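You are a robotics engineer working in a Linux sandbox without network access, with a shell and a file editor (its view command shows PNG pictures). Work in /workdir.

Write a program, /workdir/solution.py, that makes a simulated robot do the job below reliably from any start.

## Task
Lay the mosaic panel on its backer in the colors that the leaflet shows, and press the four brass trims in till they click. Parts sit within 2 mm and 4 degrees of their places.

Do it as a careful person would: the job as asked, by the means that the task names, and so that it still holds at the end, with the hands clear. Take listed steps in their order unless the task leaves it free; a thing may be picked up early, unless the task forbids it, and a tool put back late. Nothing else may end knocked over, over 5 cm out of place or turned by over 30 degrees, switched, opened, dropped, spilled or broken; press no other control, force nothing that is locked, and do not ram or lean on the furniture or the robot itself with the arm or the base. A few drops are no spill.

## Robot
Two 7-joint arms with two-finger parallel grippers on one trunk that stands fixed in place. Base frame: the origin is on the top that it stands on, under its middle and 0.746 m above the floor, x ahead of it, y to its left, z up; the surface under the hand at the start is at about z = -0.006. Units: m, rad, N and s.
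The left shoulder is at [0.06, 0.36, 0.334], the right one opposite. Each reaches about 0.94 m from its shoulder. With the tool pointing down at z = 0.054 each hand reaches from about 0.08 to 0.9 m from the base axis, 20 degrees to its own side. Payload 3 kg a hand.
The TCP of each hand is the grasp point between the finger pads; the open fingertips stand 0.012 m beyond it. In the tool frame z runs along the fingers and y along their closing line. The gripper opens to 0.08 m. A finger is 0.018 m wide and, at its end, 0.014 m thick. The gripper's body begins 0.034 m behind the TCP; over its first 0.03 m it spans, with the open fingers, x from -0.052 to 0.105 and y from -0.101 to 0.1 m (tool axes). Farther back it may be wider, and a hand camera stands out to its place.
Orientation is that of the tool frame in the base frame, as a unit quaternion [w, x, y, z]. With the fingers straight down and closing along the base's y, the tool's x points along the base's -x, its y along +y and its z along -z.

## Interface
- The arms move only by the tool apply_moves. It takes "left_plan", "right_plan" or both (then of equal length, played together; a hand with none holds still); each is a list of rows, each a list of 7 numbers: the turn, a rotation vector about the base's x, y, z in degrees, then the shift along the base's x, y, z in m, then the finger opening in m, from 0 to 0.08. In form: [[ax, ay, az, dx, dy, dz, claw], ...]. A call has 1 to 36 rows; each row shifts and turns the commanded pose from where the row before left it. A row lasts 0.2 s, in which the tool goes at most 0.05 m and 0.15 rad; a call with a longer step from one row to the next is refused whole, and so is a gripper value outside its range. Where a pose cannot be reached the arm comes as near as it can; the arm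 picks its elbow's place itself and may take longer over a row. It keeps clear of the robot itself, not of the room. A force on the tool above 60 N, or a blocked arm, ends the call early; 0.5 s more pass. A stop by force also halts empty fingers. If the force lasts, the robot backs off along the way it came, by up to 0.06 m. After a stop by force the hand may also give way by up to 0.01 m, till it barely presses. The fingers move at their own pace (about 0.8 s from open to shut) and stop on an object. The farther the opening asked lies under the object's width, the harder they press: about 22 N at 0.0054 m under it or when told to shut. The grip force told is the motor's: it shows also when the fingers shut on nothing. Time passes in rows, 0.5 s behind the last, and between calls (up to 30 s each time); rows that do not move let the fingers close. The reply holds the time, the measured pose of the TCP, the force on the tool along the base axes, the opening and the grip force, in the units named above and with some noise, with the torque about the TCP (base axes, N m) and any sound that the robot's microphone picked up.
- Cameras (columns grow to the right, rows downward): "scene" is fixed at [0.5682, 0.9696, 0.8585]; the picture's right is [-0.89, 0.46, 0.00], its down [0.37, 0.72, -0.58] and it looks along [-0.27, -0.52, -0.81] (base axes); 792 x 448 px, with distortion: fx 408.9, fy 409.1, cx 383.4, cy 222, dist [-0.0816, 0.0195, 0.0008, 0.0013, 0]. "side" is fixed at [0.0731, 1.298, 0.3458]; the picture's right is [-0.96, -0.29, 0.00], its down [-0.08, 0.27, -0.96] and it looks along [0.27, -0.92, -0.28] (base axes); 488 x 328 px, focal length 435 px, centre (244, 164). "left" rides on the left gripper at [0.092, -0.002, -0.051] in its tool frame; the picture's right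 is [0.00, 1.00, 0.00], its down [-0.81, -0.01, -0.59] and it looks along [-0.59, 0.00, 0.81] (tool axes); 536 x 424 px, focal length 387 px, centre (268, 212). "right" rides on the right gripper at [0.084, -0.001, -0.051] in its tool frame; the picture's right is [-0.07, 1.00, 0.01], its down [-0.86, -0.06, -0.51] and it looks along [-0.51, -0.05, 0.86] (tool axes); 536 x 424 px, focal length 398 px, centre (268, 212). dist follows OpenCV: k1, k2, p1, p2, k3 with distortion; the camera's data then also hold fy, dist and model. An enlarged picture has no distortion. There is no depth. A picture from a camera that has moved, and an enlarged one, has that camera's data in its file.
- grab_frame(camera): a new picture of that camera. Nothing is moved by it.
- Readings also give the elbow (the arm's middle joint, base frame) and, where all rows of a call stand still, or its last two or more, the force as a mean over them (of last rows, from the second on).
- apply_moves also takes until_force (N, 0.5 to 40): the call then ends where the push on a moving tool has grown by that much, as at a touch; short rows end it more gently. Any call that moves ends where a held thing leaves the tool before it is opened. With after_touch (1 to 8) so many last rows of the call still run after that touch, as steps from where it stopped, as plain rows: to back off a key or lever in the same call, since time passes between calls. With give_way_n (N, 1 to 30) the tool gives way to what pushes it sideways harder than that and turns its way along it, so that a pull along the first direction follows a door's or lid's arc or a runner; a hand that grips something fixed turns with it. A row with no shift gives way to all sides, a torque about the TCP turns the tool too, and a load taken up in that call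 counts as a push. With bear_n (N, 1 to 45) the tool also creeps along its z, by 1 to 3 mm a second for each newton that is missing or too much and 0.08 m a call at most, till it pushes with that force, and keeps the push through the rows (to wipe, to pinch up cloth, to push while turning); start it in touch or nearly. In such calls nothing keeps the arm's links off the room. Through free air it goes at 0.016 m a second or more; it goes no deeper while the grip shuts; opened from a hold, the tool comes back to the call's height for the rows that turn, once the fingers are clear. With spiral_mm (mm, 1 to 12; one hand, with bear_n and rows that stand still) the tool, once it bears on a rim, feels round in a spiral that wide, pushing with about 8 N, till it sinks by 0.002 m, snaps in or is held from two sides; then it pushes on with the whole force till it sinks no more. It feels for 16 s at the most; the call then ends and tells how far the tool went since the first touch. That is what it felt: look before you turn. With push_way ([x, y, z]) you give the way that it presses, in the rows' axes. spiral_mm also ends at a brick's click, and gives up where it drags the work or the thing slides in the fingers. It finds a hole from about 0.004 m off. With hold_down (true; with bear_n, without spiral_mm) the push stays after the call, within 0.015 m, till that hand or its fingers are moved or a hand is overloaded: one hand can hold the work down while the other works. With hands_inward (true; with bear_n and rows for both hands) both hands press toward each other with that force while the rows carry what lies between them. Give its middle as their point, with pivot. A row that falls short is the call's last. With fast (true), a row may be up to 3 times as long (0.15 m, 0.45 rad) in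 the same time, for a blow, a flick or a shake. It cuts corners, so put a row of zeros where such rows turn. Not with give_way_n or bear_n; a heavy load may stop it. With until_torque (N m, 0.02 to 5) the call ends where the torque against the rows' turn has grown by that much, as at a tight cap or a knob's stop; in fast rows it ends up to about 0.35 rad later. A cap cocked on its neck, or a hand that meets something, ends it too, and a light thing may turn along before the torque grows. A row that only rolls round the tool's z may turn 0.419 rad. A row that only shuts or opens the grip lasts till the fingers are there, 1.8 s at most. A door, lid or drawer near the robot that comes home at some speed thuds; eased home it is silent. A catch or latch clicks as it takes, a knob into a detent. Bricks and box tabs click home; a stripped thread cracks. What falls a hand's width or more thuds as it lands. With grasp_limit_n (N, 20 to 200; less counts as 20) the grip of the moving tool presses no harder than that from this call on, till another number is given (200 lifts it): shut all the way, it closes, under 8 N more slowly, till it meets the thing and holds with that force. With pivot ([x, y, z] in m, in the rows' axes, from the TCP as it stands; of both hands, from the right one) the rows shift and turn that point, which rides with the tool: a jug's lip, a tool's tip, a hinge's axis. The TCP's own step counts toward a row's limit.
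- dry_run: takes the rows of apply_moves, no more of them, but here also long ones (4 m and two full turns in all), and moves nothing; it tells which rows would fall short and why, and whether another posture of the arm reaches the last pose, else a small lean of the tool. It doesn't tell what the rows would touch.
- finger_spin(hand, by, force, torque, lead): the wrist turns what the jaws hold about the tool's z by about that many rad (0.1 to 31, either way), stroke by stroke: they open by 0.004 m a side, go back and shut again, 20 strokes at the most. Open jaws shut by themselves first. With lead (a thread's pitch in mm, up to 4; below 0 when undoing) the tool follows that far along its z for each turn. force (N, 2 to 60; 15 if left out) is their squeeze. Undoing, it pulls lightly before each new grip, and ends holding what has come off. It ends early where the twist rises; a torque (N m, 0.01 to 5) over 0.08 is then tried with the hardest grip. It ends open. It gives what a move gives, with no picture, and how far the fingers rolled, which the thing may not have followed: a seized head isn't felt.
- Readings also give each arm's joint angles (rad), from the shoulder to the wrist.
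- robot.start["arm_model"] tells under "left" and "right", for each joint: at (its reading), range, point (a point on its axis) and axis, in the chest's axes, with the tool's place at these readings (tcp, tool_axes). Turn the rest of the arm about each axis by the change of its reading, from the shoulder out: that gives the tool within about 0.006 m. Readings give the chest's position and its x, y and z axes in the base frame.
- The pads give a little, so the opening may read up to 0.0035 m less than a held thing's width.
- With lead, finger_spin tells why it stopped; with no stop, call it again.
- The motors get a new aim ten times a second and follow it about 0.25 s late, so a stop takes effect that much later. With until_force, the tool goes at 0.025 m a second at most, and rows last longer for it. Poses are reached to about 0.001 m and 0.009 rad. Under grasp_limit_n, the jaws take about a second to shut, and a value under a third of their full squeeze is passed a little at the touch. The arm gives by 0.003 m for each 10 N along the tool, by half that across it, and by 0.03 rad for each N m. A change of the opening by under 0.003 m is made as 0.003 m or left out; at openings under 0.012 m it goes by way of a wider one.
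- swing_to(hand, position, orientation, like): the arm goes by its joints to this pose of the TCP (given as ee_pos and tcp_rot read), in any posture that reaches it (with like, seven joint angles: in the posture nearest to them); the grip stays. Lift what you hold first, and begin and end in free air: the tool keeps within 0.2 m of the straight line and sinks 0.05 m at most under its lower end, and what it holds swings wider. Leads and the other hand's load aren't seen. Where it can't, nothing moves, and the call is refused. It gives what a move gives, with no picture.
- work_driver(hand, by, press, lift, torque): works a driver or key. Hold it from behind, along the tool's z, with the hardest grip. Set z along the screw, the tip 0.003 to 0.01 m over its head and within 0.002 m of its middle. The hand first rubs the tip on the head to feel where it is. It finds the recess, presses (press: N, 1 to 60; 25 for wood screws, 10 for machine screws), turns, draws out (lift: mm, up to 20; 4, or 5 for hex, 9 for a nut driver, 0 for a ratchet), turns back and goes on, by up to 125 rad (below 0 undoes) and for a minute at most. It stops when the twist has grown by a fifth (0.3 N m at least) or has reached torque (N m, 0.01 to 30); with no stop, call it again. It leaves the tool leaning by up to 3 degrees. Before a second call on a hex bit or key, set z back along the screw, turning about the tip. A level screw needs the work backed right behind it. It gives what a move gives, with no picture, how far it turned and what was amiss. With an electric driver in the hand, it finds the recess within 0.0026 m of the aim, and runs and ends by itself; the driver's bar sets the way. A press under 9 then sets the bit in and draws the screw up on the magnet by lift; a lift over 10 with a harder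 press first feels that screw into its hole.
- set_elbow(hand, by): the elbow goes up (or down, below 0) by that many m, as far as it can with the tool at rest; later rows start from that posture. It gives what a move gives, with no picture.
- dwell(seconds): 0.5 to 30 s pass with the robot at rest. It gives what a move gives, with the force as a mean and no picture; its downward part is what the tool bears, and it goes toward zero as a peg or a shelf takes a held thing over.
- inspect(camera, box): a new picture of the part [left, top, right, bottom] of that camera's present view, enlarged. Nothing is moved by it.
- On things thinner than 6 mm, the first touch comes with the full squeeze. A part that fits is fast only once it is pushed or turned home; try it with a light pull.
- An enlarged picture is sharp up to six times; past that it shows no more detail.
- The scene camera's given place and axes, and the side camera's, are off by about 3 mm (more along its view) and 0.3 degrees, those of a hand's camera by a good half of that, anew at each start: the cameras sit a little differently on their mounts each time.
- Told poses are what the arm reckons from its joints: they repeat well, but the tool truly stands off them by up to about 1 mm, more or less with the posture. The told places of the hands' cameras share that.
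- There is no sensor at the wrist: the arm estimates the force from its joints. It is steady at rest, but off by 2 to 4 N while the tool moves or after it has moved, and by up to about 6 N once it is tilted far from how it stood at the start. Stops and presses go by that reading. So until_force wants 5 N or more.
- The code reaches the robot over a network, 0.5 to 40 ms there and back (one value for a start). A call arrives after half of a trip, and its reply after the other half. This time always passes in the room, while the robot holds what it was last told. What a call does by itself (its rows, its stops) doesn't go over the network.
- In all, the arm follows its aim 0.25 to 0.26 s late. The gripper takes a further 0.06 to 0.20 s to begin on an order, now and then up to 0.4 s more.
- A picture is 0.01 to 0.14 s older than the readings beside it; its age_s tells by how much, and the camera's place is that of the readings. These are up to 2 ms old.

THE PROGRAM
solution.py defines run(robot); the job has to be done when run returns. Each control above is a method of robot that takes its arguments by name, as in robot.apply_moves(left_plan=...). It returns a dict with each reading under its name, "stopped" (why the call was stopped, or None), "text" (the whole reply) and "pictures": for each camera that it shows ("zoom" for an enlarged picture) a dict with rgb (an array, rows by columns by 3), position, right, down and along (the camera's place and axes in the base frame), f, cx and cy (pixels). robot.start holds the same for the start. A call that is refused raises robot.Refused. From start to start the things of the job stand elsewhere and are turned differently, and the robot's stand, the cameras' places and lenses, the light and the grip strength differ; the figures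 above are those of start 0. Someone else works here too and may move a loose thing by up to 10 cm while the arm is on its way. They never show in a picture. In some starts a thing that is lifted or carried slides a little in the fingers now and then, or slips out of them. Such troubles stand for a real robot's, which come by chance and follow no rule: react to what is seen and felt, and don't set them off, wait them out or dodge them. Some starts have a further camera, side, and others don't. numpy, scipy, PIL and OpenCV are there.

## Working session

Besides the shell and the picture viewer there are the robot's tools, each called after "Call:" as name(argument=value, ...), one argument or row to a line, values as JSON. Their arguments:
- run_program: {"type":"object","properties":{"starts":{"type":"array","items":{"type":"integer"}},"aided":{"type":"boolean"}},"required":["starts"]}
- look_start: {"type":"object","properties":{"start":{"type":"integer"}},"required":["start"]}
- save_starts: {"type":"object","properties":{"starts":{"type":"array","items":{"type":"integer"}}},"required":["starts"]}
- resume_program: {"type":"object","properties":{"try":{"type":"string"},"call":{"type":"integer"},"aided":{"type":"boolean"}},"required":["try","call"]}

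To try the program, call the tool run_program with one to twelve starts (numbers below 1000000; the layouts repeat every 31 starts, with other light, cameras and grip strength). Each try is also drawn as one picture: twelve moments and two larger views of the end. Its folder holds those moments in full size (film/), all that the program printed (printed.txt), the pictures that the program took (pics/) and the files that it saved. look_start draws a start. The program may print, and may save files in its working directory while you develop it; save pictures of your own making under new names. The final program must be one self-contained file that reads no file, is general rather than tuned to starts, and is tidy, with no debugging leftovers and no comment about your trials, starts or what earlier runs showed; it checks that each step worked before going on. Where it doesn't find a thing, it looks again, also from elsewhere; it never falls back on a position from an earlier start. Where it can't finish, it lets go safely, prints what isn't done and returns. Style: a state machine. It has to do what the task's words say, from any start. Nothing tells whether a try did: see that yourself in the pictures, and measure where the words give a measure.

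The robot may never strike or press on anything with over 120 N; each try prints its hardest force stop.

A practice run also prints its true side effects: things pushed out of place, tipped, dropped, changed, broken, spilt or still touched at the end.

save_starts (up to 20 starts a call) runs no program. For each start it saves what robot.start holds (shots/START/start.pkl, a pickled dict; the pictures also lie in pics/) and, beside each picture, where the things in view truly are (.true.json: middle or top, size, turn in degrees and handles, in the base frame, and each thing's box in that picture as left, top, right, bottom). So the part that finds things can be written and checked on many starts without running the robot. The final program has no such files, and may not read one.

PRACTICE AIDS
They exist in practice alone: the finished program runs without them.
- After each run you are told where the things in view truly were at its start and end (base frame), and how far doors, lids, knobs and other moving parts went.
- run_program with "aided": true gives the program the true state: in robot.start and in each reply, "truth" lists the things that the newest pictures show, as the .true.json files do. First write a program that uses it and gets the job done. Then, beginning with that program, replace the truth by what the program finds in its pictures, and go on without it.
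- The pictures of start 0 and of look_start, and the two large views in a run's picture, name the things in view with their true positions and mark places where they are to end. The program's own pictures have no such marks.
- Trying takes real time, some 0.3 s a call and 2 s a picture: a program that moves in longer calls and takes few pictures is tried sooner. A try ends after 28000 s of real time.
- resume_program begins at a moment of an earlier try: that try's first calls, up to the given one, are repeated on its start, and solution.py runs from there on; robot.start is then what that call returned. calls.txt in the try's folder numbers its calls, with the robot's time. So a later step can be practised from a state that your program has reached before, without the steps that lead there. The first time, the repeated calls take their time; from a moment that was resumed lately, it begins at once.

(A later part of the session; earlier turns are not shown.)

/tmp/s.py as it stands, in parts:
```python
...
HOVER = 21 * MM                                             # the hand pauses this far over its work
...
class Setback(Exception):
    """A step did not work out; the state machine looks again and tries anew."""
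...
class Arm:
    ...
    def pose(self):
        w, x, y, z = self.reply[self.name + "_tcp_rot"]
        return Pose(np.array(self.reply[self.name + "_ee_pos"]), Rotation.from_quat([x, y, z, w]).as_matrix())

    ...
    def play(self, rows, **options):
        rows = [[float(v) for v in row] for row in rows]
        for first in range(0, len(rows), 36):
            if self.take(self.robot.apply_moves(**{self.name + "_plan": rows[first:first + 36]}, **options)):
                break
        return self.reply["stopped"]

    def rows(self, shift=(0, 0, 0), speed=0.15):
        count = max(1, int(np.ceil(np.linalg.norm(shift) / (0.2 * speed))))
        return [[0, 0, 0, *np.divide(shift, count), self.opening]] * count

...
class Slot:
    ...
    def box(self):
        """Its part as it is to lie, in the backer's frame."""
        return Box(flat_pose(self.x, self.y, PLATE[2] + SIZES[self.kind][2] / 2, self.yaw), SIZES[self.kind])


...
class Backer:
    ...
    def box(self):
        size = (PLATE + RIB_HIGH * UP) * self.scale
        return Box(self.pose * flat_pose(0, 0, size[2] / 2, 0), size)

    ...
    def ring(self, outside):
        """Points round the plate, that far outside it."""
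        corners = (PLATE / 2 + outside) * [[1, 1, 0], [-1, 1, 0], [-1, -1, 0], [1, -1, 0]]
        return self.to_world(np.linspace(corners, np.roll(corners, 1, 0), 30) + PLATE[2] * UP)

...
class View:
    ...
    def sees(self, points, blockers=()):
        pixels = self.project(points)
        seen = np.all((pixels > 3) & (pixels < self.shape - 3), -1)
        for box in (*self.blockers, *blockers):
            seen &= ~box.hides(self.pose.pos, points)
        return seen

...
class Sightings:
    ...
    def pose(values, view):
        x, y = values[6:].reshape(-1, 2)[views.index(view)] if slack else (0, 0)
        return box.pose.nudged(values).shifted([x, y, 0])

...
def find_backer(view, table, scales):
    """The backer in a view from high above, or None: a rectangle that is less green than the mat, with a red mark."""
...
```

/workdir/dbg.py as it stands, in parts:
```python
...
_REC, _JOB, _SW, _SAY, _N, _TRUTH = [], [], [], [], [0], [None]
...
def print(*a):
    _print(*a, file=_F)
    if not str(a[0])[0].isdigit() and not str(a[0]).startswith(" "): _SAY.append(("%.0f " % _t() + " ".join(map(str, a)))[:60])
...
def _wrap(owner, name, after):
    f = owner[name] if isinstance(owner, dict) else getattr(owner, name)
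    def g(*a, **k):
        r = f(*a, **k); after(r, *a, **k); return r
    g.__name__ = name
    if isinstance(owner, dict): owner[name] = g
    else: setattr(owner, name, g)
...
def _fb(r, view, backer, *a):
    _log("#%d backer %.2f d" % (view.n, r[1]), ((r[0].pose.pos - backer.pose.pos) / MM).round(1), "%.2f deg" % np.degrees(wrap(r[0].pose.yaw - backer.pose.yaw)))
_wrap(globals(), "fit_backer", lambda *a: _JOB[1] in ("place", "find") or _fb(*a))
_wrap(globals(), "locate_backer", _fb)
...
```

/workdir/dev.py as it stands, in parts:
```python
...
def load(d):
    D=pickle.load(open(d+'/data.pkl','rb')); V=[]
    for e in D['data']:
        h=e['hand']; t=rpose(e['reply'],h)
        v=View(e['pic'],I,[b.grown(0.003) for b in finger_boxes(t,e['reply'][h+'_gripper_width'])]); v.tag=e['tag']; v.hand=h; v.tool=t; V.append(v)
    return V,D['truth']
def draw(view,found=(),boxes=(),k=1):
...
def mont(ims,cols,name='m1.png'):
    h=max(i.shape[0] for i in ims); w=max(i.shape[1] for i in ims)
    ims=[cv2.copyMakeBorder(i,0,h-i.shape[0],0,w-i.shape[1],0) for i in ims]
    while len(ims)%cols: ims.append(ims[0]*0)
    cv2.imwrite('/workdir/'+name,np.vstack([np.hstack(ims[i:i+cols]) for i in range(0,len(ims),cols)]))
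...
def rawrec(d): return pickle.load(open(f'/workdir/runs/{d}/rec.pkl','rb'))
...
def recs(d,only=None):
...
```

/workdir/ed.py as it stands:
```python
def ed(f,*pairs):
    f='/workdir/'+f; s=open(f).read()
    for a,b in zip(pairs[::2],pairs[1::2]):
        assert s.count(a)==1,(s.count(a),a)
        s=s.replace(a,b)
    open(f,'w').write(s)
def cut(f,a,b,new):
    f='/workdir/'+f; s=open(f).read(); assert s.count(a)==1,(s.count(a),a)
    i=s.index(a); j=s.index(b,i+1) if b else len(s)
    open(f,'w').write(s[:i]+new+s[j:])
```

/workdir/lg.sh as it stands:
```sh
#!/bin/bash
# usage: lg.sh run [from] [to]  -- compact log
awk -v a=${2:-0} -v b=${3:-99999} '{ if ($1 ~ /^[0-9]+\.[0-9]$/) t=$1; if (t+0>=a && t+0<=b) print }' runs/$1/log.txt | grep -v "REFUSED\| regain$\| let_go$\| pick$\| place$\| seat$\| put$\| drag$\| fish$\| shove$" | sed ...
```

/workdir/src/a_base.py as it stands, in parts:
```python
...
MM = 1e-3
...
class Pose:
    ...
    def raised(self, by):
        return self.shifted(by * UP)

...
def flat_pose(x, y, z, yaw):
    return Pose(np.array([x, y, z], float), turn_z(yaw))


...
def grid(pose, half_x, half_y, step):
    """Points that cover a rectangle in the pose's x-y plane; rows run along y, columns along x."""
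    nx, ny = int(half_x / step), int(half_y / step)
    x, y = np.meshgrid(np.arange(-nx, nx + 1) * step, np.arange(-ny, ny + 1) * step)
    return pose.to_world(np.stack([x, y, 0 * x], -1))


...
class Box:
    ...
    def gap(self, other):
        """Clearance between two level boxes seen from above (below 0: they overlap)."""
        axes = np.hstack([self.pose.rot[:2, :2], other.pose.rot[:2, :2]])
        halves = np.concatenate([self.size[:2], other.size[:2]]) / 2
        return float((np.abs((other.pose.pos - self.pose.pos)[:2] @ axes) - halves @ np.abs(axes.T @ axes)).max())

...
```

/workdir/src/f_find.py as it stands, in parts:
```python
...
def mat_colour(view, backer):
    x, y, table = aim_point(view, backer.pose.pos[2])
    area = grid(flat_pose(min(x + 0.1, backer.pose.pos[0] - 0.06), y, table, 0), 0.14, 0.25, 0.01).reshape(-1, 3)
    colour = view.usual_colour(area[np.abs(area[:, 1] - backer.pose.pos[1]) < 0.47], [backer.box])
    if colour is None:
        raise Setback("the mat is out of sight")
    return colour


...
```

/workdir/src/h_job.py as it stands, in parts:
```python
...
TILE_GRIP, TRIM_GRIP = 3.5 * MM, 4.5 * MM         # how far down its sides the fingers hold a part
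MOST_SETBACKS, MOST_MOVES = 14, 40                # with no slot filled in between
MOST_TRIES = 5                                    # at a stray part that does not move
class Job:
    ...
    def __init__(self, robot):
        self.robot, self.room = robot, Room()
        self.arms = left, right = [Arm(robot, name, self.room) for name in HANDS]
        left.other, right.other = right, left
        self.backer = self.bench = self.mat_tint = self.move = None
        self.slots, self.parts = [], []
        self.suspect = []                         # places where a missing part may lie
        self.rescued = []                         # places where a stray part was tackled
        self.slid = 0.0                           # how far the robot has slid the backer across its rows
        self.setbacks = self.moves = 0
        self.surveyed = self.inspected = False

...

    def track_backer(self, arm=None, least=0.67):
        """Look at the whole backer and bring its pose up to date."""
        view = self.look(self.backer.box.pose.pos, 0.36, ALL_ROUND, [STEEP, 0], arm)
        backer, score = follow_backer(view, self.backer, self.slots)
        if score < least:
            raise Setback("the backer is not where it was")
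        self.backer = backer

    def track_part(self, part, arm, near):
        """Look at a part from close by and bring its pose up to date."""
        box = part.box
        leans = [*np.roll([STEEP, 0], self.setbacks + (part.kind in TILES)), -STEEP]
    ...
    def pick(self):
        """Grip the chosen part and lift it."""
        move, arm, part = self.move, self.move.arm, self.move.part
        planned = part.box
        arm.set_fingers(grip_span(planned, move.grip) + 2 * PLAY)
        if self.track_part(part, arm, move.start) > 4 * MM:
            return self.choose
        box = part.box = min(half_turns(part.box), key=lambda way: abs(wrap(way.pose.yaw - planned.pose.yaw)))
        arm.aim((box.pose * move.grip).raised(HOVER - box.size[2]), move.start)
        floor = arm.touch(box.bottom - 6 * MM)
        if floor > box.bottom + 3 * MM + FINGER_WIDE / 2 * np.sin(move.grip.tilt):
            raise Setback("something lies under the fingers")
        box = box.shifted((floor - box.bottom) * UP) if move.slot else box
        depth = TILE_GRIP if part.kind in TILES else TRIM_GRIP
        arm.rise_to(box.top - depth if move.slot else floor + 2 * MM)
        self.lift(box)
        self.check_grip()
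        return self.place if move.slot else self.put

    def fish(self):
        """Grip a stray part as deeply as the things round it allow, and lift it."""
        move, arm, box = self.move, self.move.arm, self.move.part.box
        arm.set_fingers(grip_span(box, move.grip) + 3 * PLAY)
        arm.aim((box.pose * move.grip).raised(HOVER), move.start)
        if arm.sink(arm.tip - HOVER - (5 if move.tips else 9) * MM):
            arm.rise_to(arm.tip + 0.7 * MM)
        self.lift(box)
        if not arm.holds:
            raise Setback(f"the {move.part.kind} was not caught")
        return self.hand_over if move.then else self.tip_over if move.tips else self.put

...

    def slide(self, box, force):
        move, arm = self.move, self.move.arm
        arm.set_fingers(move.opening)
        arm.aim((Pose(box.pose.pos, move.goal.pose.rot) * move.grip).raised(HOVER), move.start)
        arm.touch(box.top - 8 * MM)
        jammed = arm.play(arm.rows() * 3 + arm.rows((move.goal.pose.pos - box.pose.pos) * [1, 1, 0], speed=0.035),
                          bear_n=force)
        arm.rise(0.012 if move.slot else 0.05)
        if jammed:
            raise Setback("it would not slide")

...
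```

Call:
run_program(
  starts=[31,33,34,39,40,45,17,18],
  aided=true,
)

```text
start 31: the program ran to its end; ended at 1107 s after 791 calls; force stops 1, the hardest at 62 N; side effects: none; picture: runs/041_start31/film.png
truly, at the start (base frame, m): ribbed backer middle [0.407, 0.365, 0.002], turned -104.0 degrees; long white tile middle [0.406, 0.744, -0.001], turned -88.0 degrees; short black tile middle [0.393, 0.149, -0.001], turned -87.0 degrees; medium brown tile middle [0.355, 0.728, -0.001], turned -113.0 degrees; medium green tile middle [0.308, 0.113, -0.001], turned -167.0 degrees; long brown tile middle [0.521, 0.712, -0.001], turned -98.0 degrees; short white tile middle [0.329, 0.187, -0.001], turned -112.0 degrees; short brown tile middle [0.293, 0.2, -0.001], turned -107.0 degrees; medium white tile middle [0.284, 0.774, -0.001], turned -117.0 degrees; long black tile middle [0.339, 0.613, -0.001], turned 76.0 degrees; long green tile middle [0.434, 0.134, -0.001], turned 85.0 degrees; medium black tile middle [0.386, 0.561, -0.001], turned -123.0 degrees; short brown tile middle [0.195, 0.235, -0.001], turned -92.0 degrees; medium brown tile middle [0.219, 0.587, -0.001], turned -118.0 degrees; short green tile middle [0.459, 0.668, -0.001], turned 121.0 degrees; long white tile middle [0.5, 0.593, -0.001], turned 94.0 degrees
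truly, at the end (base frame, m): ribbed backer middle [0.4, 0.368, 0.002], turned -104.0 degrees; long white tile middle [0.463, 0.414, 0.01], turned -104.0 degrees; short black tile middle [0.446, 0.344, 0.01], turned -104.0 degrees; medium brown tile middle [0.432, 0.287, 0.01], turned -104.0 degrees; medium green tile middle [0.441, 0.431, 0.01], turned -104.0 degrees; long brown tile middle [0.422, 0.35, 0.01], turned -104.0 degrees; short white tile middle [0.405, 0.281, 0.01], turned -104.0 degrees; short brown tile middle [0.42, 0.448, 0.01], turned -104.0 degrees; medium white tile middle [0.406, 0.39, 0.01], turned -104.0 degrees; long black tile middle [0.386, 0.309, 0.01], turned 76.0 degrees; long green tile middle [0.39, 0.431, 0.01], turned 76.0 degrees; medium black tile middle [0.37, 0.351, 0.01], turned -104.0 degrees; short brown tile middle [0.357, 0.293, 0.01], turned -104.0 degrees; medium brown tile middle [0.368, 0.449, 0.01], turned -104.0 degrees; short green tile middle [0.355, 0.391, 0.01], turned -104.0 degrees; long white tile middle [0.337, 0.322, 0.01], turned 77.0 degrees
3 316 drag: the mat is out of sight; 728 pick: the brown medium tile is not where it was; 1107 The mosaic is laid and all four trims have clicked.

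start 33: the program ran to its end; ended at 1111 s after 801 calls; force stops 1, the hardest at 60 N; side effects: none; picture: runs/041_start33/film.png
truly, at the start (base frame, m): ribbed backer middle [0.361, 0.415, -0.002], turned -90.0 degrees; long white tile middle [0.277, 0.784, -0.005], turned 96.0 degrees; short black tile middle [0.312, 0.177, -0.005], turned -38.0 degrees; medium brown tile middle [0.37, 0.789, -0.005], turned -82.0 degrees; medium green tile middle [0.42, 0.807, -0.005], turned -89.0 degrees; long brown tile middle [0.147, 0.637, -0.005], turned -92.0 degrees; short white tile middle [0.376, 0.193, -0.005], turned -90.0 degrees; short brown tile middle [0.15, 0.227, -0.005], turned -105.0 degrees; medium white tile middle [0.12, 0.76, -0.005], turned -86.0 degrees; long black tile middle [0.426, 0.644, -0.005], turned -82.0 degrees; long green tile middle [0.224, 0.621, -0.005], turned -119.0 degrees; medium black tile middle [0.324, 0.801, -0.005], turned -84.0 degrees; short brown tile middle [0.264, 0.224, -0.005], turned -78.0 degrees; medium brown tile middle [0.352, 0.659, -0.005], turned 122.0 degrees; short green tile middle [0.417, 0.237, -0.005], turned -93.0 degrees; long white tile middle [0.293, 0.64, -0.005], turned -88.0 degrees
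truly, at the end (base frame, m): ribbed backer middle [0.347, 0.414, -0.002], turned -91.0 degrees; long white tile middle [0.401, 0.478, 0.007], turned 90.0 degrees; short black tile middle [0.401, 0.402, 0.007], turned 89.0 degrees; medium brown tile middle [0.294, 0.492, 0.007], turned 89.0 degrees; medium green tile middle [0.375, 0.491, 0.007], turned -90.0 degrees; long brown tile middle [0.374, 0.401, 0.007], turned -91.0 degrees; short white tile middle [0.373, 0.325, 0.007], turned -91.0 degrees; short brown tile middle [0.319, 0.326, 0.007], turned -90.0 degrees; medium white tile middle [0.347, 0.439, 0.007], turned -91.0 degrees; long black tile middle [0.346, 0.351, 0.007], turned -91.0 degrees; long green tile middle [0.321, 0.479, 0.007], turned 90.0 degrees; medium black tile middle [0.32, 0.39, 0.007], turned 89.0 degrees; short brown tile middle [0.348, 0.503, 0.007], turned -91.0 degrees; medium brown tile middle [0.4, 0.337, 0.007], turned 89.0 degrees; short green tile middle [0.293, 0.428, 0.007], turned -91.0 degrees; long white tile middle [0.293, 0.351, 0.007], turned 89.0 degrees
2 216 pick: something lies under the fingers; 1111 The mosaic is laid and all four trims have clicked.

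start 34: the program ran to its end; ended at 1049 s after 764 calls; force stops 0; side effects: none; picture: runs/041_start34/film.png
truly, at the start (base frame, m): ribbed backer middle [0.405, 0.46, 0.007], turned -95.0 degrees; long white tile middle [0.479, 0.691, 0.004], turned -102.0 degrees; short black tile middle [0.31, 0.257, 0.004], turned -93.0 degrees; medium brown tile middle [0.434, 0.813, 0.004], turned 100.0 degrees; medium green tile middle [0.514, 0.816, 0.004], turned -108.0 degrees; long brown tile middle [0.229, 0.673, 0.004], turned -111.0 degrees; short white tile middle [0.324, 0.789, 0.004], turned 107.0 degrees; short brown tile middle [0.261, 0.265, 0.004], turned -105.0 degrees; medium white tile middle [0.4, 0.243, 0.004], turned 91.0 degrees; long black tile middle [0.384, 0.835, 0.004], turned -94.0 degrees; long green tile middle [0.309, 0.689, 0.004], turned -105.0 degrees; medium black tile middle [0.156, 0.265, 0.004], turned -90.0 degrees; short brown tile middle [0.222, 0.83, 0.004], turned 50.0 degrees; medium brown tile middle [0.417, 0.669, 0.004], turned -99.0 degrees; short green tile middle [0.449, 0.231, 0.004], turned -103.0 degrees; long white tile middle [0.361, 0.708, 0.004], turned -100.0 degrees
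truly, at the end (base frame, m): ribbed backer middle [0.392, 0.462, 0.007], turned -96.0 degrees; long white tile middle [0.328, 0.4, 0.017], turned 84.0 degrees; short black tile middle [0.448, 0.443, 0.017], turned 84.0 degrees; medium brown tile middle [0.343, 0.549, 0.017], turned 85.0 degrees; medium green tile middle [0.428, 0.541, 0.017], turned -96.0 degrees; long brown tile middle [0.419, 0.447, 0.017], turned -96.0 degrees; short white tile middle [0.41, 0.365, 0.017], turned 84.0 degrees; short brown tile middle [0.354, 0.371, 0.017], turned -96.0 degrees; medium white tile middle [0.395, 0.489, 0.017], turned 84.0 degrees; long black tile middle [0.385, 0.394, 0.017], turned -96.0 degrees; long green tile middle [0.37, 0.533, 0.017], turned -96.0 degrees; medium black tile middle [0.361, 0.438, 0.017], turned -96.0 degrees; short brown tile middle [0.401, 0.557, 0.017], turned 85.0 degrees; medium brown tile middle [0.441, 0.376, 0.017], turned -96.0 degrees; short green tile middle [0.336, 0.481, 0.017], turned -96.0 degrees; long white tile middle [0.456, 0.525, 0.017], turned -96.0 degrees
2 502 pick: the long tile is not held as it should be; 1049 The mosaic is laid and all four trims have clicked.

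start 39: the program ran to its end; ended at 1385 s after 1004 calls; force stops 0; side effects: none; picture: runs/041_start39/film.png
truly, at the start (base frame, m): ribbed backer middle [0.404, 0.4, 0.004], turned -95.0 degrees; long white tile middle [0.389, 0.757, 0.001], turned 75.0 degrees; short black tile middle [0.346, 0.196, 0.001], turned -94.0 degrees; medium brown tile middle [0.43, 0.602, 0.001], turned 84.0 degrees; medium green tile middle [0.234, 0.785, 0.001], turned 56.0 degrees; long brown tile middle [0.387, 0.622, 0.001], turned 90.0 degrees; short white tile middle [0.401, 0.206, 0.001], turned -108.0 degrees; short brown tile middle [0.265, 0.163, 0.001], turned -108.0 degrees; medium white tile middle [0.297, 0.619, 0.001], turned -103.0 degrees; long black tile middle [0.513, 0.737, 0.001], turned 76.0 degrees; long green tile middle [0.495, 0.613, 0.001], turned -111.0 degrees; medium black tile middle [0.325, 0.71, 0.001], turned -84.0 degrees; short brown tile middle [0.437, 0.148, 0.001], turned 119.0 degrees; medium brown tile middle [0.435, 0.732, 0.001], turned -120.0 degrees; short green tile middle [0.197, 0.232, 0.001], turned 86.0 degrees; long white tile middle [0.232, 0.626, 0.001], turned 84.0 degrees
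truly, at the end (base frame, m): ribbed backer middle [0.392, 0.404, 0.004], turned -95.0 degrees; long white tile middle [0.452, 0.466, 0.013], turned -95.0 degrees; short black tile middle [0.447, 0.387, 0.013], turned -95.0 degrees; medium brown tile middle [0.343, 0.488, 0.013], turned 85.0 degrees; medium green tile middle [0.426, 0.481, 0.013], turned 85.0 degrees; long brown tile middle [0.418, 0.389, 0.013], turned 85.0 degrees; short white tile middle [0.411, 0.309, 0.013], turned -95.0 degrees; short brown tile middle [0.399, 0.496, 0.013], turned -95.0 degrees; medium white tile middle [0.393, 0.429, 0.013], turned -95.0 degrees; long black tile middle [0.386, 0.337, 0.013], turned 85.0 degrees; long green tile middle [0.369, 0.473, 0.013], turned -95.0 degrees; medium black tile middle [0.361, 0.381, 0.013], turned -95.0 degrees; short brown tile middle [0.356, 0.314, 0.013], turned 85.0 degrees; medium brown tile middle [0.44, 0.321, 0.013], turned -95.0 degrees; short green tile middle [0.337, 0.422, 0.013], turned 85.0 degrees; long white tile middle [0.33, 0.343, 0.013], turned 85.0 degrees
6 732 pick: the long tile is not held as it should be; 1152 pick: the brass short trim is not where it was; 1385 The mosaic is laid and all four trims have clicked.

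start 40: the program ran to its end; ended at 1380 s after 939 calls; force stops 1, the hardest at 60 N; side effects: none; picture: runs/041_start40/film.png
truly, at the start (base frame, m): ribbed backer middle [0.355, -0.058, 0.005], turned -88.0 degrees; long white tile middle [0.289, 0.159, 0.002], turned 92.0 degrees; short black tile middle [0.071, -0.167, 0.002], turned -75.0 degrees; medium brown tile middle [0.231, 0.328, 0.002], turned -71.0 degrees; medium green tile middle [0.42, 0.301, 0.002], turned -96.0 degrees; long brown tile middle [0.37, -0.423, 0.002], turned -152.0 degrees; short white tile middle [0.268, -0.284, 0.002], turned -70.0 degrees; short brown tile middle [0.382, -0.247, 0.002], turned -78.0 degrees; medium white tile middle [0.043, 0.168, 0.002], turned -128.0 degrees; long black tile middle [0.415, 0.145, 0.002], turned -96.0 degrees; long green tile middle [0.3, 0.309, 0.002], turned 100.0 degrees; medium black tile middle [0.364, 0.28, 0.002], turned -80.0 degrees; short brown tile middle [0.373, -0.32, 0.002], turned -113.0 degrees; medium brown tile middle [0.338, 0.153, 0.002], turned 109.0 degrees; short green tile middle [0.32, -0.293, 0.002], turned -113.0 degrees; long white tile middle [0.247, 0.142, 0.002], turned 97.0 degrees
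truly, at the end (base frame, m): ribbed backer middle [0.346, -0.059, 0.005], turned -90.0 degrees; long white tile middle [0.399, 0.004, 0.014], turned 90.0 degrees; short black tile middle [0.4, -0.071, 0.014], turned 90.0 degrees; medium brown tile middle [0.293, 0.016, 0.014], turned -90.0 degrees; medium green tile middle [0.372, 0.017, 0.014], turned -90.0 degrees; long brown tile middle [0.373, -0.071, 0.014], turned -90.0 degrees; short white tile middle [0.373, -0.147, 0.014], turned -90.0 degrees; short brown tile middle [0.32, -0.148, 0.014], turned -90.0 degrees; medium white tile middle [0.346, -0.035, 0.014], turned -90.0 degrees; long black tile middle [0.346, -0.123, 0.014], turned -90.0 degrees; long green tile middle [0.32, 0.005, 0.014], turned 90.0 degrees; medium black tile middle [0.32, -0.084, 0.014], turned -90.0 degrees; short brown tile middle [0.346, 0.029, 0.014], turned -90.0 degrees; medium brown tile middle [0.399, -0.135, 0.014], turned 90.0 degrees; short green tile middle [0.292, -0.047, 0.014], turned -90.0 degrees; long white tile middle [0.293, -0.123, 0.014], turned 90.0 degrees
3 726 place: stopped (left hand): the held thing left the tool; 765 fish: the long tile was not caught; 1380 The mosaic is laid and all four trims have clicked.

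start 45: the program ran to its end; ended at 1171 s after 800 calls; force stops 2, the hardest at 66 N; side effects: none; picture: runs/041_start45/film.png
truly, at the start (base frame, m): ribbed backer middle [0.4, 0.397, -0.001], turned -94.0 degrees; long white tile middle [0.243, 0.574, -0.004], turned 86.0 degrees; short black tile middle [0.285, 0.199, -0.004], turned 85.0 degrees; medium brown tile middle [0.509, 0.749, -0.004], turned -103.0 degrees; medium green tile middle [0.196, 0.175, -0.004], turned 74.0 degrees; long brown tile middle [0.125, 0.507, -0.004], turned -75.0 degrees; short white tile middle [0.147, 0.731, -0.004], turned -115.0 degrees; short brown tile middle [0.329, 0.793, -0.004], turned 100.0 degrees; medium white tile middle [0.377, 0.174, -0.004], turned -102.0 degrees; long black tile middle [0.385, 0.762, -0.004], turned -79.0 degrees; long green tile middle [0.363, 0.623, -0.004], turned 102.0 degrees; medium black tile middle [0.33, 0.2, -0.004], turned -94.0 degrees; short brown tile middle [0.441, 0.187, -0.004], turned -96.0 degrees; medium brown tile middle [0.425, 0.641, -0.004], turned 82.0 degrees; short green tile middle [0.451, 0.765, -0.004], turned 55.0 degrees; long white tile middle [0.478, 0.625, -0.004], turned 89.0 degrees
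truly, at the end (base frame, m): ribbed backer middle [0.389, 0.398, -0.001], turned -94.0 degrees; long white tile middle [0.45, 0.463, 0.008], turned 86.0 degrees; short black tile middle [0.445, 0.381, 0.008], turned 86.0 degrees; medium brown tile middle [0.336, 0.483, 0.008], turned -94.0 degrees; medium green tile middle [0.422, 0.478, 0.008], turned -94.0 degrees; long brown tile middle [0.416, 0.382, 0.008], turned -94.0 degrees; short white tile middle [0.411, 0.301, 0.008], turned 86.0 degrees; short brown tile middle [0.394, 0.492, 0.008], turned 86.0 degrees; medium white tile middle [0.39, 0.425, 0.008], turned -94.0 degrees; long black tile middle [0.384, 0.33, 0.008], turned -94.0 degrees; long green tile middle [0.364, 0.468, 0.008], turned 86.0 degrees; medium black tile middle [0.358, 0.373, 0.008], turned -94.0 degrees; short brown tile middle [0.353, 0.305, 0.008], turned -94.0 degrees; medium brown tile middle [0.44, 0.312, 0.008], turned 86.0 degrees; short green tile middle [0.332, 0.415, 0.008], turned -94.0 degrees; long white tile middle [0.326, 0.334, 0.008], turned -94.0 degrees
2 529 pick: the long tile is not held as it should be; 1171 The mosaic is laid and all four trims have clicked.

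start 17: the program ran to its end; ended at 1061 s after 742 calls; force stops 1, the hardest at 60 N; side effects: none; picture: runs/041_start17/film.png
truly, at the start (base frame, m): ribbed backer middle [0.373, -0.022, 0.001], turned -97.0 degrees; long white tile middle [0.409, 0.18, -0.002], turned -97.0 degrees; short black tile middle [0.436, -0.214, -0.002], turned 90.0 degrees; medium brown tile middle [0.49, 0.351, -0.002], turned -103.0 degrees; medium green tile middle [0.278, 0.209, -0.002], turned 93.0 degrees; long brown tile middle [0.275, 0.312, -0.002], turned -82.0 degrees; short white tile middle [0.318, -0.22, -0.002], turned -84.0 degrees; short brown tile middle [0.262, -0.199, -0.002], turned -89.0 degrees; medium white tile middle [0.336, 0.389, -0.002], turned 61.0 degrees; long black tile middle [0.465, 0.179, -0.002], turned -91.0 degrees; long green tile middle [0.195, 0.22, -0.002], turned -66.0 degrees; medium black tile middle [0.44, 0.299, -0.002], turned -98.0 degrees; short brown tile middle [0.361, -0.208, -0.002], turned -90.0 degrees; medium brown tile middle [0.395, 0.344, -0.002], turned -102.0 degrees; short green tile middle [0.121, -0.227, -0.002], turned 56.0 degrees; long white tile middle [0.353, 0.195, -0.002], turned -98.0 degrees
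truly, at the end (base frame, m): ribbed backer middle [0.36, -0.022, 0.001], turned -97.0 degrees; long white tile middle [0.422, 0.036, 0.01], turned -97.0 degrees; short black tile middle [0.413, -0.042, 0.01], turned 83.0 degrees; medium brown tile middle [0.315, 0.062, 0.01], turned -97.0 degrees; medium green tile middle [0.397, 0.051, 0.01], turned 82.0 degrees; long brown tile middle [0.386, -0.038, 0.01], turned -97.0 degrees; short white tile middle [0.375, -0.116, 0.01], turned -97.0 degrees; short brown tile middle [0.321, -0.109, 0.01], turned -97.0 degrees; medium white tile middle [0.363, 0.002, 0.01], turned -97.0 degrees; long black tile middle [0.352, -0.087, 0.01], turned -97.0 degrees; long green tile middle [0.341, 0.046, 0.01], turned -98.0 degrees; medium black tile middle [0.329, -0.044, 0.01], turned -97.0 degrees; short brown tile middle [0.371, 0.068, 0.01], turned -97.0 degrees; medium brown tile middle [0.404, -0.107, 0.01], turned -97.0 degrees; short green tile middle [0.306, -0.002, 0.01], turned 83.0 degrees; long white tile middle [0.297, -0.08, 0.01], turned -97.0 degrees
2 969 drag: the hand was stopped by force; 1061 The mosaic is laid and all four trims have clicked.

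start 18: the program ran to its end; ended at 1763 s after 1136 calls; force stops 0; side effects: none; picture: runs/041_start18/film.png
truly, at the start (base frame, m): ribbed backer middle [0.385, -0.044, 0.0], turned -96.0 degrees; long white tile middle [0.324, 0.329, -0.003], turned -90.0 degrees; short black tile middle [0.183, 0.185, -0.003], turned -75.0 degrees; medium brown tile middle [0.255, -0.232, -0.003], turned 97.0 degrees; medium green tile middle [0.497, 0.302, -0.003], turned -100.0 degrees; long brown tile middle [0.468, 0.173, -0.003], turned -99.0 degrees; short white tile middle [0.424, -0.311, -0.003], turned -66.0 degrees; short brown tile middle [0.299, -0.231, -0.003], turned -87.0 degrees; medium white tile middle [0.365, 0.367, -0.003], turned 90.0 degrees; long black tile middle [0.407, 0.206, -0.003], turned 52.0 degrees; long green tile middle [0.254, 0.172, -0.003], turned -106.0 degrees; medium black tile middle [0.42, 0.333, -0.003], turned -86.0 degrees; short brown tile middle [0.088, -0.169, -0.003], turned -121.0 degrees; medium brown tile middle [0.189, 0.318, -0.003], turned 97.0 degrees; short green tile middle [0.368, -0.24, -0.003], turned -81.0 degrees; long white tile middle [0.314, 0.197, -0.003], turned -96.0 degrees
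truly, at the end (base frame, m): ribbed backer middle [0.379, -0.039, 0.0], turned -96.0 degrees; long white tile middle [0.315, -0.101, 0.01], turned -96.0 degrees; short black tile middle [0.435, -0.059, 0.01], turned -96.0 degrees; medium brown tile middle [0.427, -0.127, 0.01], turned 84.0 degrees; medium green tile middle [0.417, 0.038, 0.01], turned -96.0 degrees; long brown tile middle [0.406, -0.055, 0.01], turned -96.0 degrees; short white tile middle [0.397, -0.137, 0.01], turned -97.0 degrees; short brown tile middle [0.39, 0.055, 0.01], turned -96.0 degrees; medium white tile middle [0.382, -0.013, 0.01], turned 84.0 degrees; long black tile middle [0.372, -0.108, 0.01], turned 84.0 degrees; long green tile middle [0.359, 0.033, 0.01], turned -96.0 degrees; medium black tile middle [0.348, -0.062, 0.01], turned -96.0 degrees; short brown tile middle [0.34, -0.13, 0.01], turned 84.0 degrees; medium brown tile middle [0.331, 0.049, 0.01], turned 83.0 degrees; short green tile middle [0.323, -0.02, 0.01], turned -96.0 degrees; long white tile middle [0.444, 0.023, 0.01], turned -97.0 degrees
6 1240 latch: the brass long trim of step 8 has not clicked; 1426 pick: the long trim is not held as it should be; 1763 The mosaic is laid and all four trims have clicked.
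```

View /workdir/runs/041_start18/film.png

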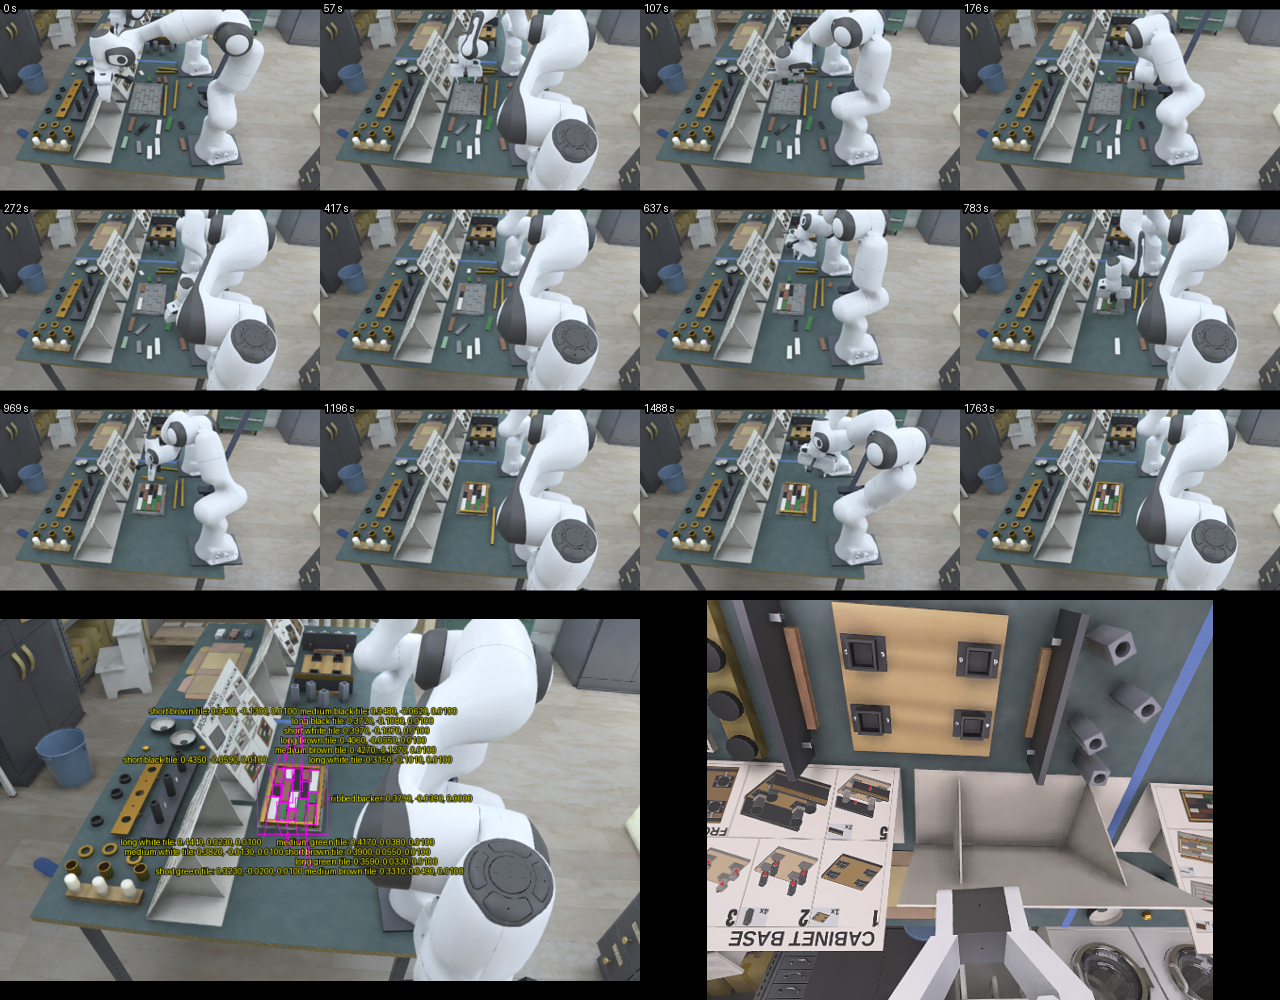

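```bash
cd /workdir && for s in 31 33 34 39 40 45 17 18; do echo "== $s"; grep -v "^ \|^[0-9]" runs/041_start$s/log.txt | cut -c1-70 | tr '\n' ';'; echo; grep -B3 "passed its limit" runs/041_start$s/log.txt | cut -c1-70| sed 's/  */ /g' | tr '\n' ';'; echo; done; ./lg.sh 041_start31 290 330; ./lg.sh 041_start33 190 240; ./lg.sh 041_start17 945 1000
```

```text
== 31
drag: the mat is out of sight;pick: the brown medium tile is not where it was;The mosaic is laid and all four trims have clicked.;
 928.2 CHOOSE left pick brass short trim of step 7 short trim [0.188 0; 928.2 pick; #81 box 0.97 d [ 0.6 -0. -0. ] [ 0. -0. 0.3]; heard None | stopped stopped in row 14 (left hand): the force on t;
== 33
pick: something lies under the fingers;The mosaic is laid and all four trims have clicked.;
 8.7 find; 29.2 scout; 43.4 gauge; heard None | stopped stopped in row 14 (left hand): the force on t;
== 34
pick: the long tile is not held as it should be;The mosaic is laid and all four trims have clicked.;

== 39
place: the long tile has shifted in the fingers;place: stopped (left hand): the held thing left the tool; the commande;pick: the medium tile is not held as it should be;pick: the long tile is not held as it should be;pick: the brass short trim is not where it was;The mosaic is laid and all four trims have clicked.;

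== 40
place: stopped (left hand): the held thing left the tool; the commande;fish: the long tile was not caught;The mosaic is laid and all four trims have clicked.;
1213.4 CHOOSE left pick brass long trim of step 8 long trim [0.29 0.1;1213.4 pick; #97 box 0.98 d [0.6 0.9 0. ] [ 0. -0. 0.6]; heard None | stopped stopped in row 14 (left hand): the force on t;
== 45
pick: the long tile is not held as it should be;The mosaic is laid and all four trims have clicked.;
 134.9 CHOOSE left pick None long tile [0.243 0.575] [0.027 0.093] lea; 134.9 pick; #26 box 0.97 d [-0.4 0.4 0. ] [ 0. -0. 0.7]; heard None | stopped stopped in row 14 (left hand): the force on t;--; #31 backer 0.90 d [ 0.2 0.5 -0. ] 0.03 deg; #31 backer 0.90 d [12.2 -0.3 -0. ] 0.03 deg; #31 backer 0.90 d [-11.7 1.2 -0. ] 0.03 deg; heard None | stopped stopped in row 15 (left hand): the force on t;
== 17
drag: the hand was stopped by force;The mosaic is laid and all four trims have clicked.;
 #73 backer 0.68 d [11.3 -2. 0. ] 0.21 deg; #73 backer 0.68 d [-12.5 1.2 0. ] 0.21 deg; touch 22.7 over table, 14.4 over lowest; heard None | stopped stopped in row 6 (right hand): the force on t;
== 18
pick: the short tile is not held as it should be;place: stopped (left hand): the held thing left the tool; the commande;pick: the long trim is not held as it should be;latch: the brass long trim of step 8 has not clicked;pick: the long trim is not held as it should be;The mosaic is laid and all four trims have clicked.;

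 #35 box 0.73 d [-0.1 0. -0.1] [-0. 0. -0.]
 #35 backer 0.93 d [ 0.1 -0.2 0.2] -0.04 deg
 touch 20.9 over table, 10.9 over lowest
 touch 20.8 over table, 4.5 over lowest
 310.4 CHOOSE left drag None long tile [0.522 0.713] [-0.036 0.048] lean 0 cost 0.3 cpu 0.8
drag: the mat is out of sight
 #37 backer 0.91 d [ 0.6 0.4 -0. ] 0.00 deg
 #37 backer 0.51 d [-1. 0.8 -0. ] -0.01 deg
 #37 backer 0.91 d [-3.3 1.4 -0. ] 0.00 deg
 #37 backer 0.91 d [ 0.6 0.4 -0. ] 0.00 deg
 #37 backer 0.42 d [-6.5 2.2 -0. ] -0.08 deg
 #37 backer 0.91 d [-11. 3.4 -0. ] 0.00 deg
 #40 stray brown 91 0.96 ([0.521, 0.713, 0.005]), 'yaw 82 tilt 1 h 9')
 true [0.521 0.712 0.004] -98.0 0
 206.9 CHOOSE left pick white long tile of step 2 long tile [0.293 0.64 ] [ 0.088 -0.161] lean 0 cost 0.7 cpu 0.2
 #29 box 0.96 d [ 1.5 -0.1 0. ] [-0. -0. -0.2]
 touch 10.2 over table, 16.2 over lowest
pick: something lies under the fingers
 #30 backer 0.91 d [-0.4 -0.1 -0. ] 0.03 deg
 #30 backer 0.91 d [ 3.6 -0.1 -0. ] 0.03 deg
 #30 backer 0.57 d [ 2.8 -0.1 -0. ] -0.02 deg
 #30 backer 0.91 d [-0.4 -0.1 -0. ] 0.03 deg
 #30 backer 0.91 d [11.6 -0.1 -0. ] 0.03 deg
 #30 backer 0.91 d [-12.4 -0.1 -0. ] 0.03 deg
 #33 stray white 98 0.88 ([0.3 , 0.67 , 0.006]), 'yaw 93 tilt 5 h 10')
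 true [0.277 0.784 0.004] 96.0 0
 true [0.3 0.67 0.004] -87.0 0
 235.1 CHOOSE left pick white long tile of step 2 long tile [0.276 0.785] [ 0.104 -0.306] lean 0 cost 0.7 cpu 0.2
 #34 box 0.95 d [1.4 0.3 0. ] [-0. -0. 0.9]
 touch 0.1 over table, 6.1 over lowest
 width -1.4
 952.6 latch
 heard snap | stopped stopped in row 6 (right hand): the force on the tool changed by as muc
 touch 29.3 over table, 4.4 over lowest
 press 14 0.2 [0.6, -0.6, 9.1]
 958.0 CHOOSE right drag None None [ 0.331 -0.018] [ 0.035 -0.005] lean 0 cost -0.1 cpu 0.2
 #73 backer 0.68 d [-0.6 -0.4 0. ] 0.21 deg
 #73 backer 0.68 d [ 3.3 -0.9 0. ] 0.21 deg
 #73 backer 0.50 d [-0.1 -0.4 0. ] 0.20 deg
 #73 backer 0.68 d [-0.6 -0.4 0. ] 0.21 deg
 #73 backer 0.68 d [11.3 -2. 0. ] 0.21 deg
 #73 backer 0.68 d [-12.5 1.2 0. ] 0.21 deg
 touch 22.7 over table, 14.4 over lowest
 heard None | stopped stopped in row 6 (right hand): the force on the tool passed its limit 
drag: the hand was stopped by force
 #74 backer 0.69 d [ 0.1 -0.2 0. ] -0.04 deg
 #74 backer 0.69 d [ 4.1 -0.7 0. ] -0.04 deg
 #74 backer 0.69 d [-3.9 0.3 0. ] -0.04 deg
 #74 backer 0.69 d [ 0.1 -0.2 0. ] -0.04 deg
 #74 backer 0.69 d [12. -1.7 0. ] -0.04 deg
 #74 backer 0.69 d [-11.8 1.3 0. ] -0.04 deg
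 974.8 CHOOSE right drag None None [ 0.331 -0.019] [ 0.035 -0.005] lean 0 cost -0.3 cpu 0.2
 #75 backer 0.69 d [ 0. -0. 0.] -0.00 deg
 #75 backer 0.69 d [ 4. -0.5 0. ] 0.00 deg
 #75 backer 0.69 d [-3.9 0.5 0. ] 0.00 deg
 #75 backer 0.69 d [ 0. -0. 0.] 0.00 deg
 #75 backer 0.69 d [11.9 -1.5 0. ] -0.00 deg
 #75 backer 0.69 d [-11.9 1.5 0. ] 0.00 deg
 touch 22.4 over table, 14.1 over lowest
 #76 backer 0.50 d [-2.3 0.4 0. ] 0.09 deg
 #76 backer 0.75 d [-2.9 0.4 -0. ] 0.11 deg
 #76 backer 0.25 d [-1.9 0.3 -0. ] -0.04 deg
 #76 backer 0.75 d [-6.8 1. -0. ] 0.11 deg
 #76 backer 0.75 d [ 5.1 -0.6 -0. ] 0.11 deg
 #76 backer 0.35 d [-2.2 0.4 0. ] 0.10 deg
 991.6 inspect
 #77 backer 0.74 d [ 0. -0.2 -0. ] 0.02 deg
 #77 backer 0.74 d [ 4. -0.7 -0. ] 0.02 deg
 #77 backer 0.74 d [-3.9 0.3 -0. ] 0.02 deg
 #77 backer 0.74 d [ 0. -0.2 -0. ] 0.02 deg
 #77 backer 0.74 d [11.9 -1.8 -0. ] 0.02 deg
 #77 backer 0.74 d [-11.9 1.3 -0. ] 0.02 deg
 #83 stray black 49 0.79 ([ 0.412, -0.042, 0.018]), 'yaw 83 tilt 1 h 10')
 true [ 0.413 -0.042 0.017] 83.0 0
```

```bash
cd /workdir && ./lg.sh 037_start14 1185 1285; cat > t69.py <<'E'
from dev import *
R=rawrec('037_start14')
V=recs(R,[111,112,113])
print([(v.state,v.t) for v in V])
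for v in V:
    print([(t['centre'],t['yaw']) for t in v.truth if 'backer' in t['name']], v.backer.pose.pos, v.part and (v.part.pose.pos, v.part.gap(v.backer.box)))
mont([draw(v,boxes=[v.backer.box]+([v.part] if v.part else [])) for v in V],3)
for e in pickle.load(open('runs/037_start14/sw.pkl','rb')):
    if V[1].t-8<e['t']<V[2].t: print('%.1f'%e['t'],e['hand'],np.round(e['position'],3),np.abs(e['q1']-e['like']).max().round(3) if 'q1' in e else 'refused')
E
python t69.py
```

```text
1218.9 CHOOSE left drag None None [0.384 0.4 ] [-0.025 0. ] lean 0 cost 1.1 cpu 0.4
 #110 backer 0.93 d [ 0.4 0.2 -0. ] -0.02 deg
 touch 23.5 over table, 14.5 over lowest
 #111 backer 0.36 d [-3.2 1.2 -0. ] -0.08 deg
 #111 backer 0.93 d [ 4.4 0.5 -0. ] -0.04 deg
1236.9 CHOOSE left pick brass long trim of step 8 long trim [0.244 0.467] [ 0.2 -0.075] lean 0 cost 3.2 cpu 0.1
 #112 box 0.97 d [ 0.5 0.4 -0. ] [ 0. -0. -0.1]
 touch 29.4 over table, 35.4 over lowest
pick: something lies under the fingers
 #113 backer 0.26 d [-1.9 2. 0. ] -0.93 deg
 #113 backer 0.92 d [-13.6 9.6 -0. ] 4.67 deg
 #116 stray brass 275 0.97 ([0.242, 0.468, 0.008]), 'yaw 85 tilt 4 h 17')
1281.2 survey
 parts 1 of 1, cpu 3.4
[('drag', 1236.9), ('pick', 1245.2), ('regain', 1266.9)]
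[([0.363, 0.4, -0.001], -95.0)] [ 0.3592  0.3998 -0.0093] None
[([0.363, 0.4, -0.001], -95.0)] [ 0.3636  0.4003 -0.0093] (array([ 0.2437,  0.4674, -0.0008]), 0.02352838194896123)
[([0.35, 0.41, -0.001], -91.0)] [ 0.3636  0.4003 -0.0093] None
1238.5 left [0.261 0.581 0.283] 0.079
1245.2 left [0.46  0.624 0.281] 0.027
1248.0 left [0.406 0.444 0.16 ] 0.007
1250.6 left [0.243 0.468 0.024] 0.047
1259.9 left [0.44  0.468 0.163] 0.049
1262.6 left [0.405 0.385 0.267] 0.016
1264.7 left [0.372 0.419 0.278] 0.003
```

View /workdir/m1.png

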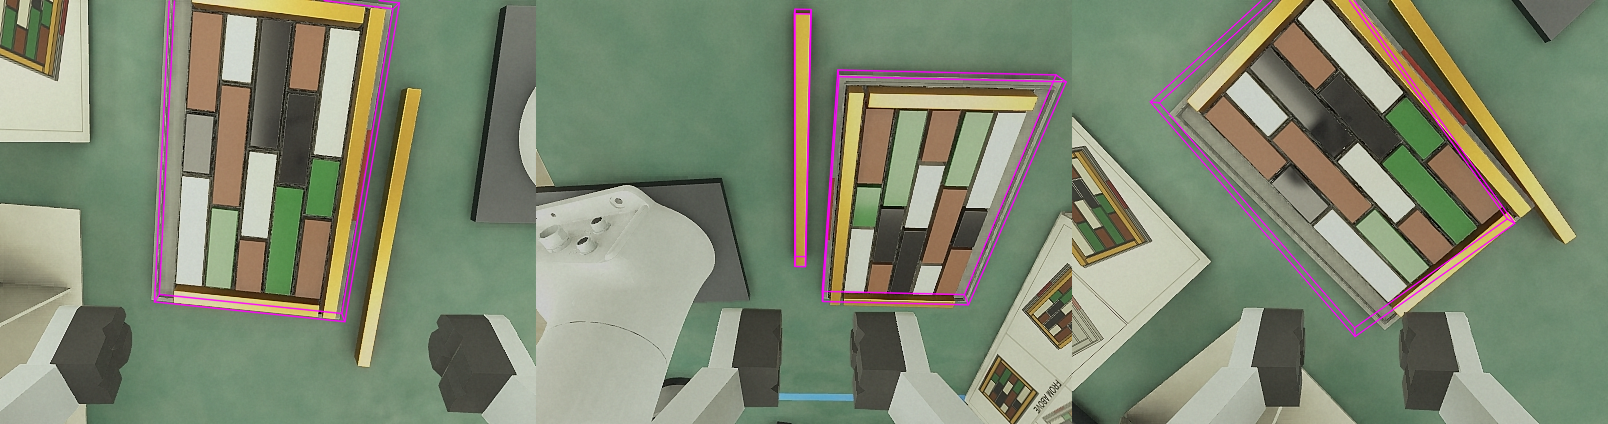

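```bash
cd /workdir && cat > /tmp/e1.py <<'E'
from ed import *
ed('src/h_job.py','.raised(HOVER - box.size[2]), move.start)','.raised(HOVER), move.start)',
'''    def track_backer(self, arm=None, least=0.67):''','''    def track_backer(self, arm=None):''',
'''        if score < least:
            raise Setback("the backer is not where it was")
        self.backer = backer
''','''        if score < self.least_fit:
            raise Setback("the backer is not where it was")
        self.backer, self.least_fit = backer, np.clip(score - 0.08, FAIR_FIT, GOOD_FIT)
''','''                self.backer = backer
                if self.bench:
                    self.track_backer(least=0.5)
''','''                self.backer = backer
                if self.bench:
                    self.least_fit = FAIR_FIT
                    self.track_backer()
''','''MOST_SETBACKS, MOST''','''FAIR_FIT, GOOD_FIT = 0.5, 0.67
MOST_SETBACKS, MOST''','''        self.setbacks = self.moves = 0
        self.surveyed''','''        self.least_fit = GOOD_FIT                 # asked of the backer, whose ribs show less as it fills
        self.setbacks = self.moves = 0
        self.surveyed''',
'''    def slide(self, box, force):
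        move, arm = self.move, self.move.arm
''','''    def slide(self, box, force):
        """Bear on a thing and take it to the goal; slowly where a rib or a trim may be met."""
        move, arm = self.move, self.move.arm
        way = (move.goal.pose.pos - box.pose.pos) * [1, 1, 0]
        speed = 0.035 if move.part and not move.part.stray else 0.013
''','''        jammed = arm.play(arm.rows() * 3 + arm.rows((move.goal.pose.pos - box.pose.pos) * [1, 1, 0], speed=0.035),
                          bear_n=force)
''','''        jammed = arm.play(arm.rows() * 3 + arm.rows(way, speed), bear_n=force)
''')
ed('src/f_find.py','''    area = grid(flat_pose(min(x + 0.1, backer.pose.pos[0] - 0.06), y, table, 0), 0.14, 0.25, 0.01).reshape(-1, 3)
''','''    x = np.clip(backer.pose.pos[0] - 0.06, x - 0.12, x + 0.1)
    area = grid(flat_pose(x, y, table, 0), 0.14, 0.25, 0.01).reshape(-1, 3)
''')
ed('dbg.py','''_wrap(globals(), "fit_backer", lambda *a: _JOB[1] in ("place", "find") or _fb(*a))''','''_wrap(globals(), "follow_backer", _fb)''')
E
PYTHONPATH=. python /tmp/e1.py; cat > t70.py <<'E'
from dev import *
# find_backer on nearly finished panels
for d in ['041_start18','041_start39','037_start14','037_start12','037_start13','037_start11']:
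    R=rawrec(d); idx=[n for n,e in enumerate(R) if e['state']=='survey' and sum(e['filled'])>=15][-6:]
    o=[]
    for v in recs(R,idx) if idx else []:
        if v.sees(v.backer.ring(0.01)).mean()>0.9:
            b=find_backer(v,v.backer.pose.pos[2],[v.backer.scale])
            o.append(b and '%.1f'%(np.linalg.norm(b.pose.pos-v.backer.pose.pos)/MM))
    print(d,o)
E
python t70.py; grep -h "backer 0\.[0-7]" runs/041*/log.txt | wc -l; for s in 31 33 34 39 40 45 17 18; do awk '/ place$/{p=1} p&&/ box /{b=$3} p&&/ backer /{print b, $3; p=0}' runs/041_start$s/log.txt | awk -v s=$s 'BEGIN{a=1;b=1}{if($1<a)a=$1; if($2<b)b=$2}END{print s,a,b}'; done
```

```text
041_start18 [None, None]
041_start39 []
037_start14 ['0.3']
037_start12 []
037_start13 []
037_start11 []
170
31 0.71 0.80
33 0.63 0.77
34 0.72 0.84
39 0.16 0.72
40 0.72 0.84
45 0.70 0.77
17 0.71 0.73
18 0.72 0.82
```

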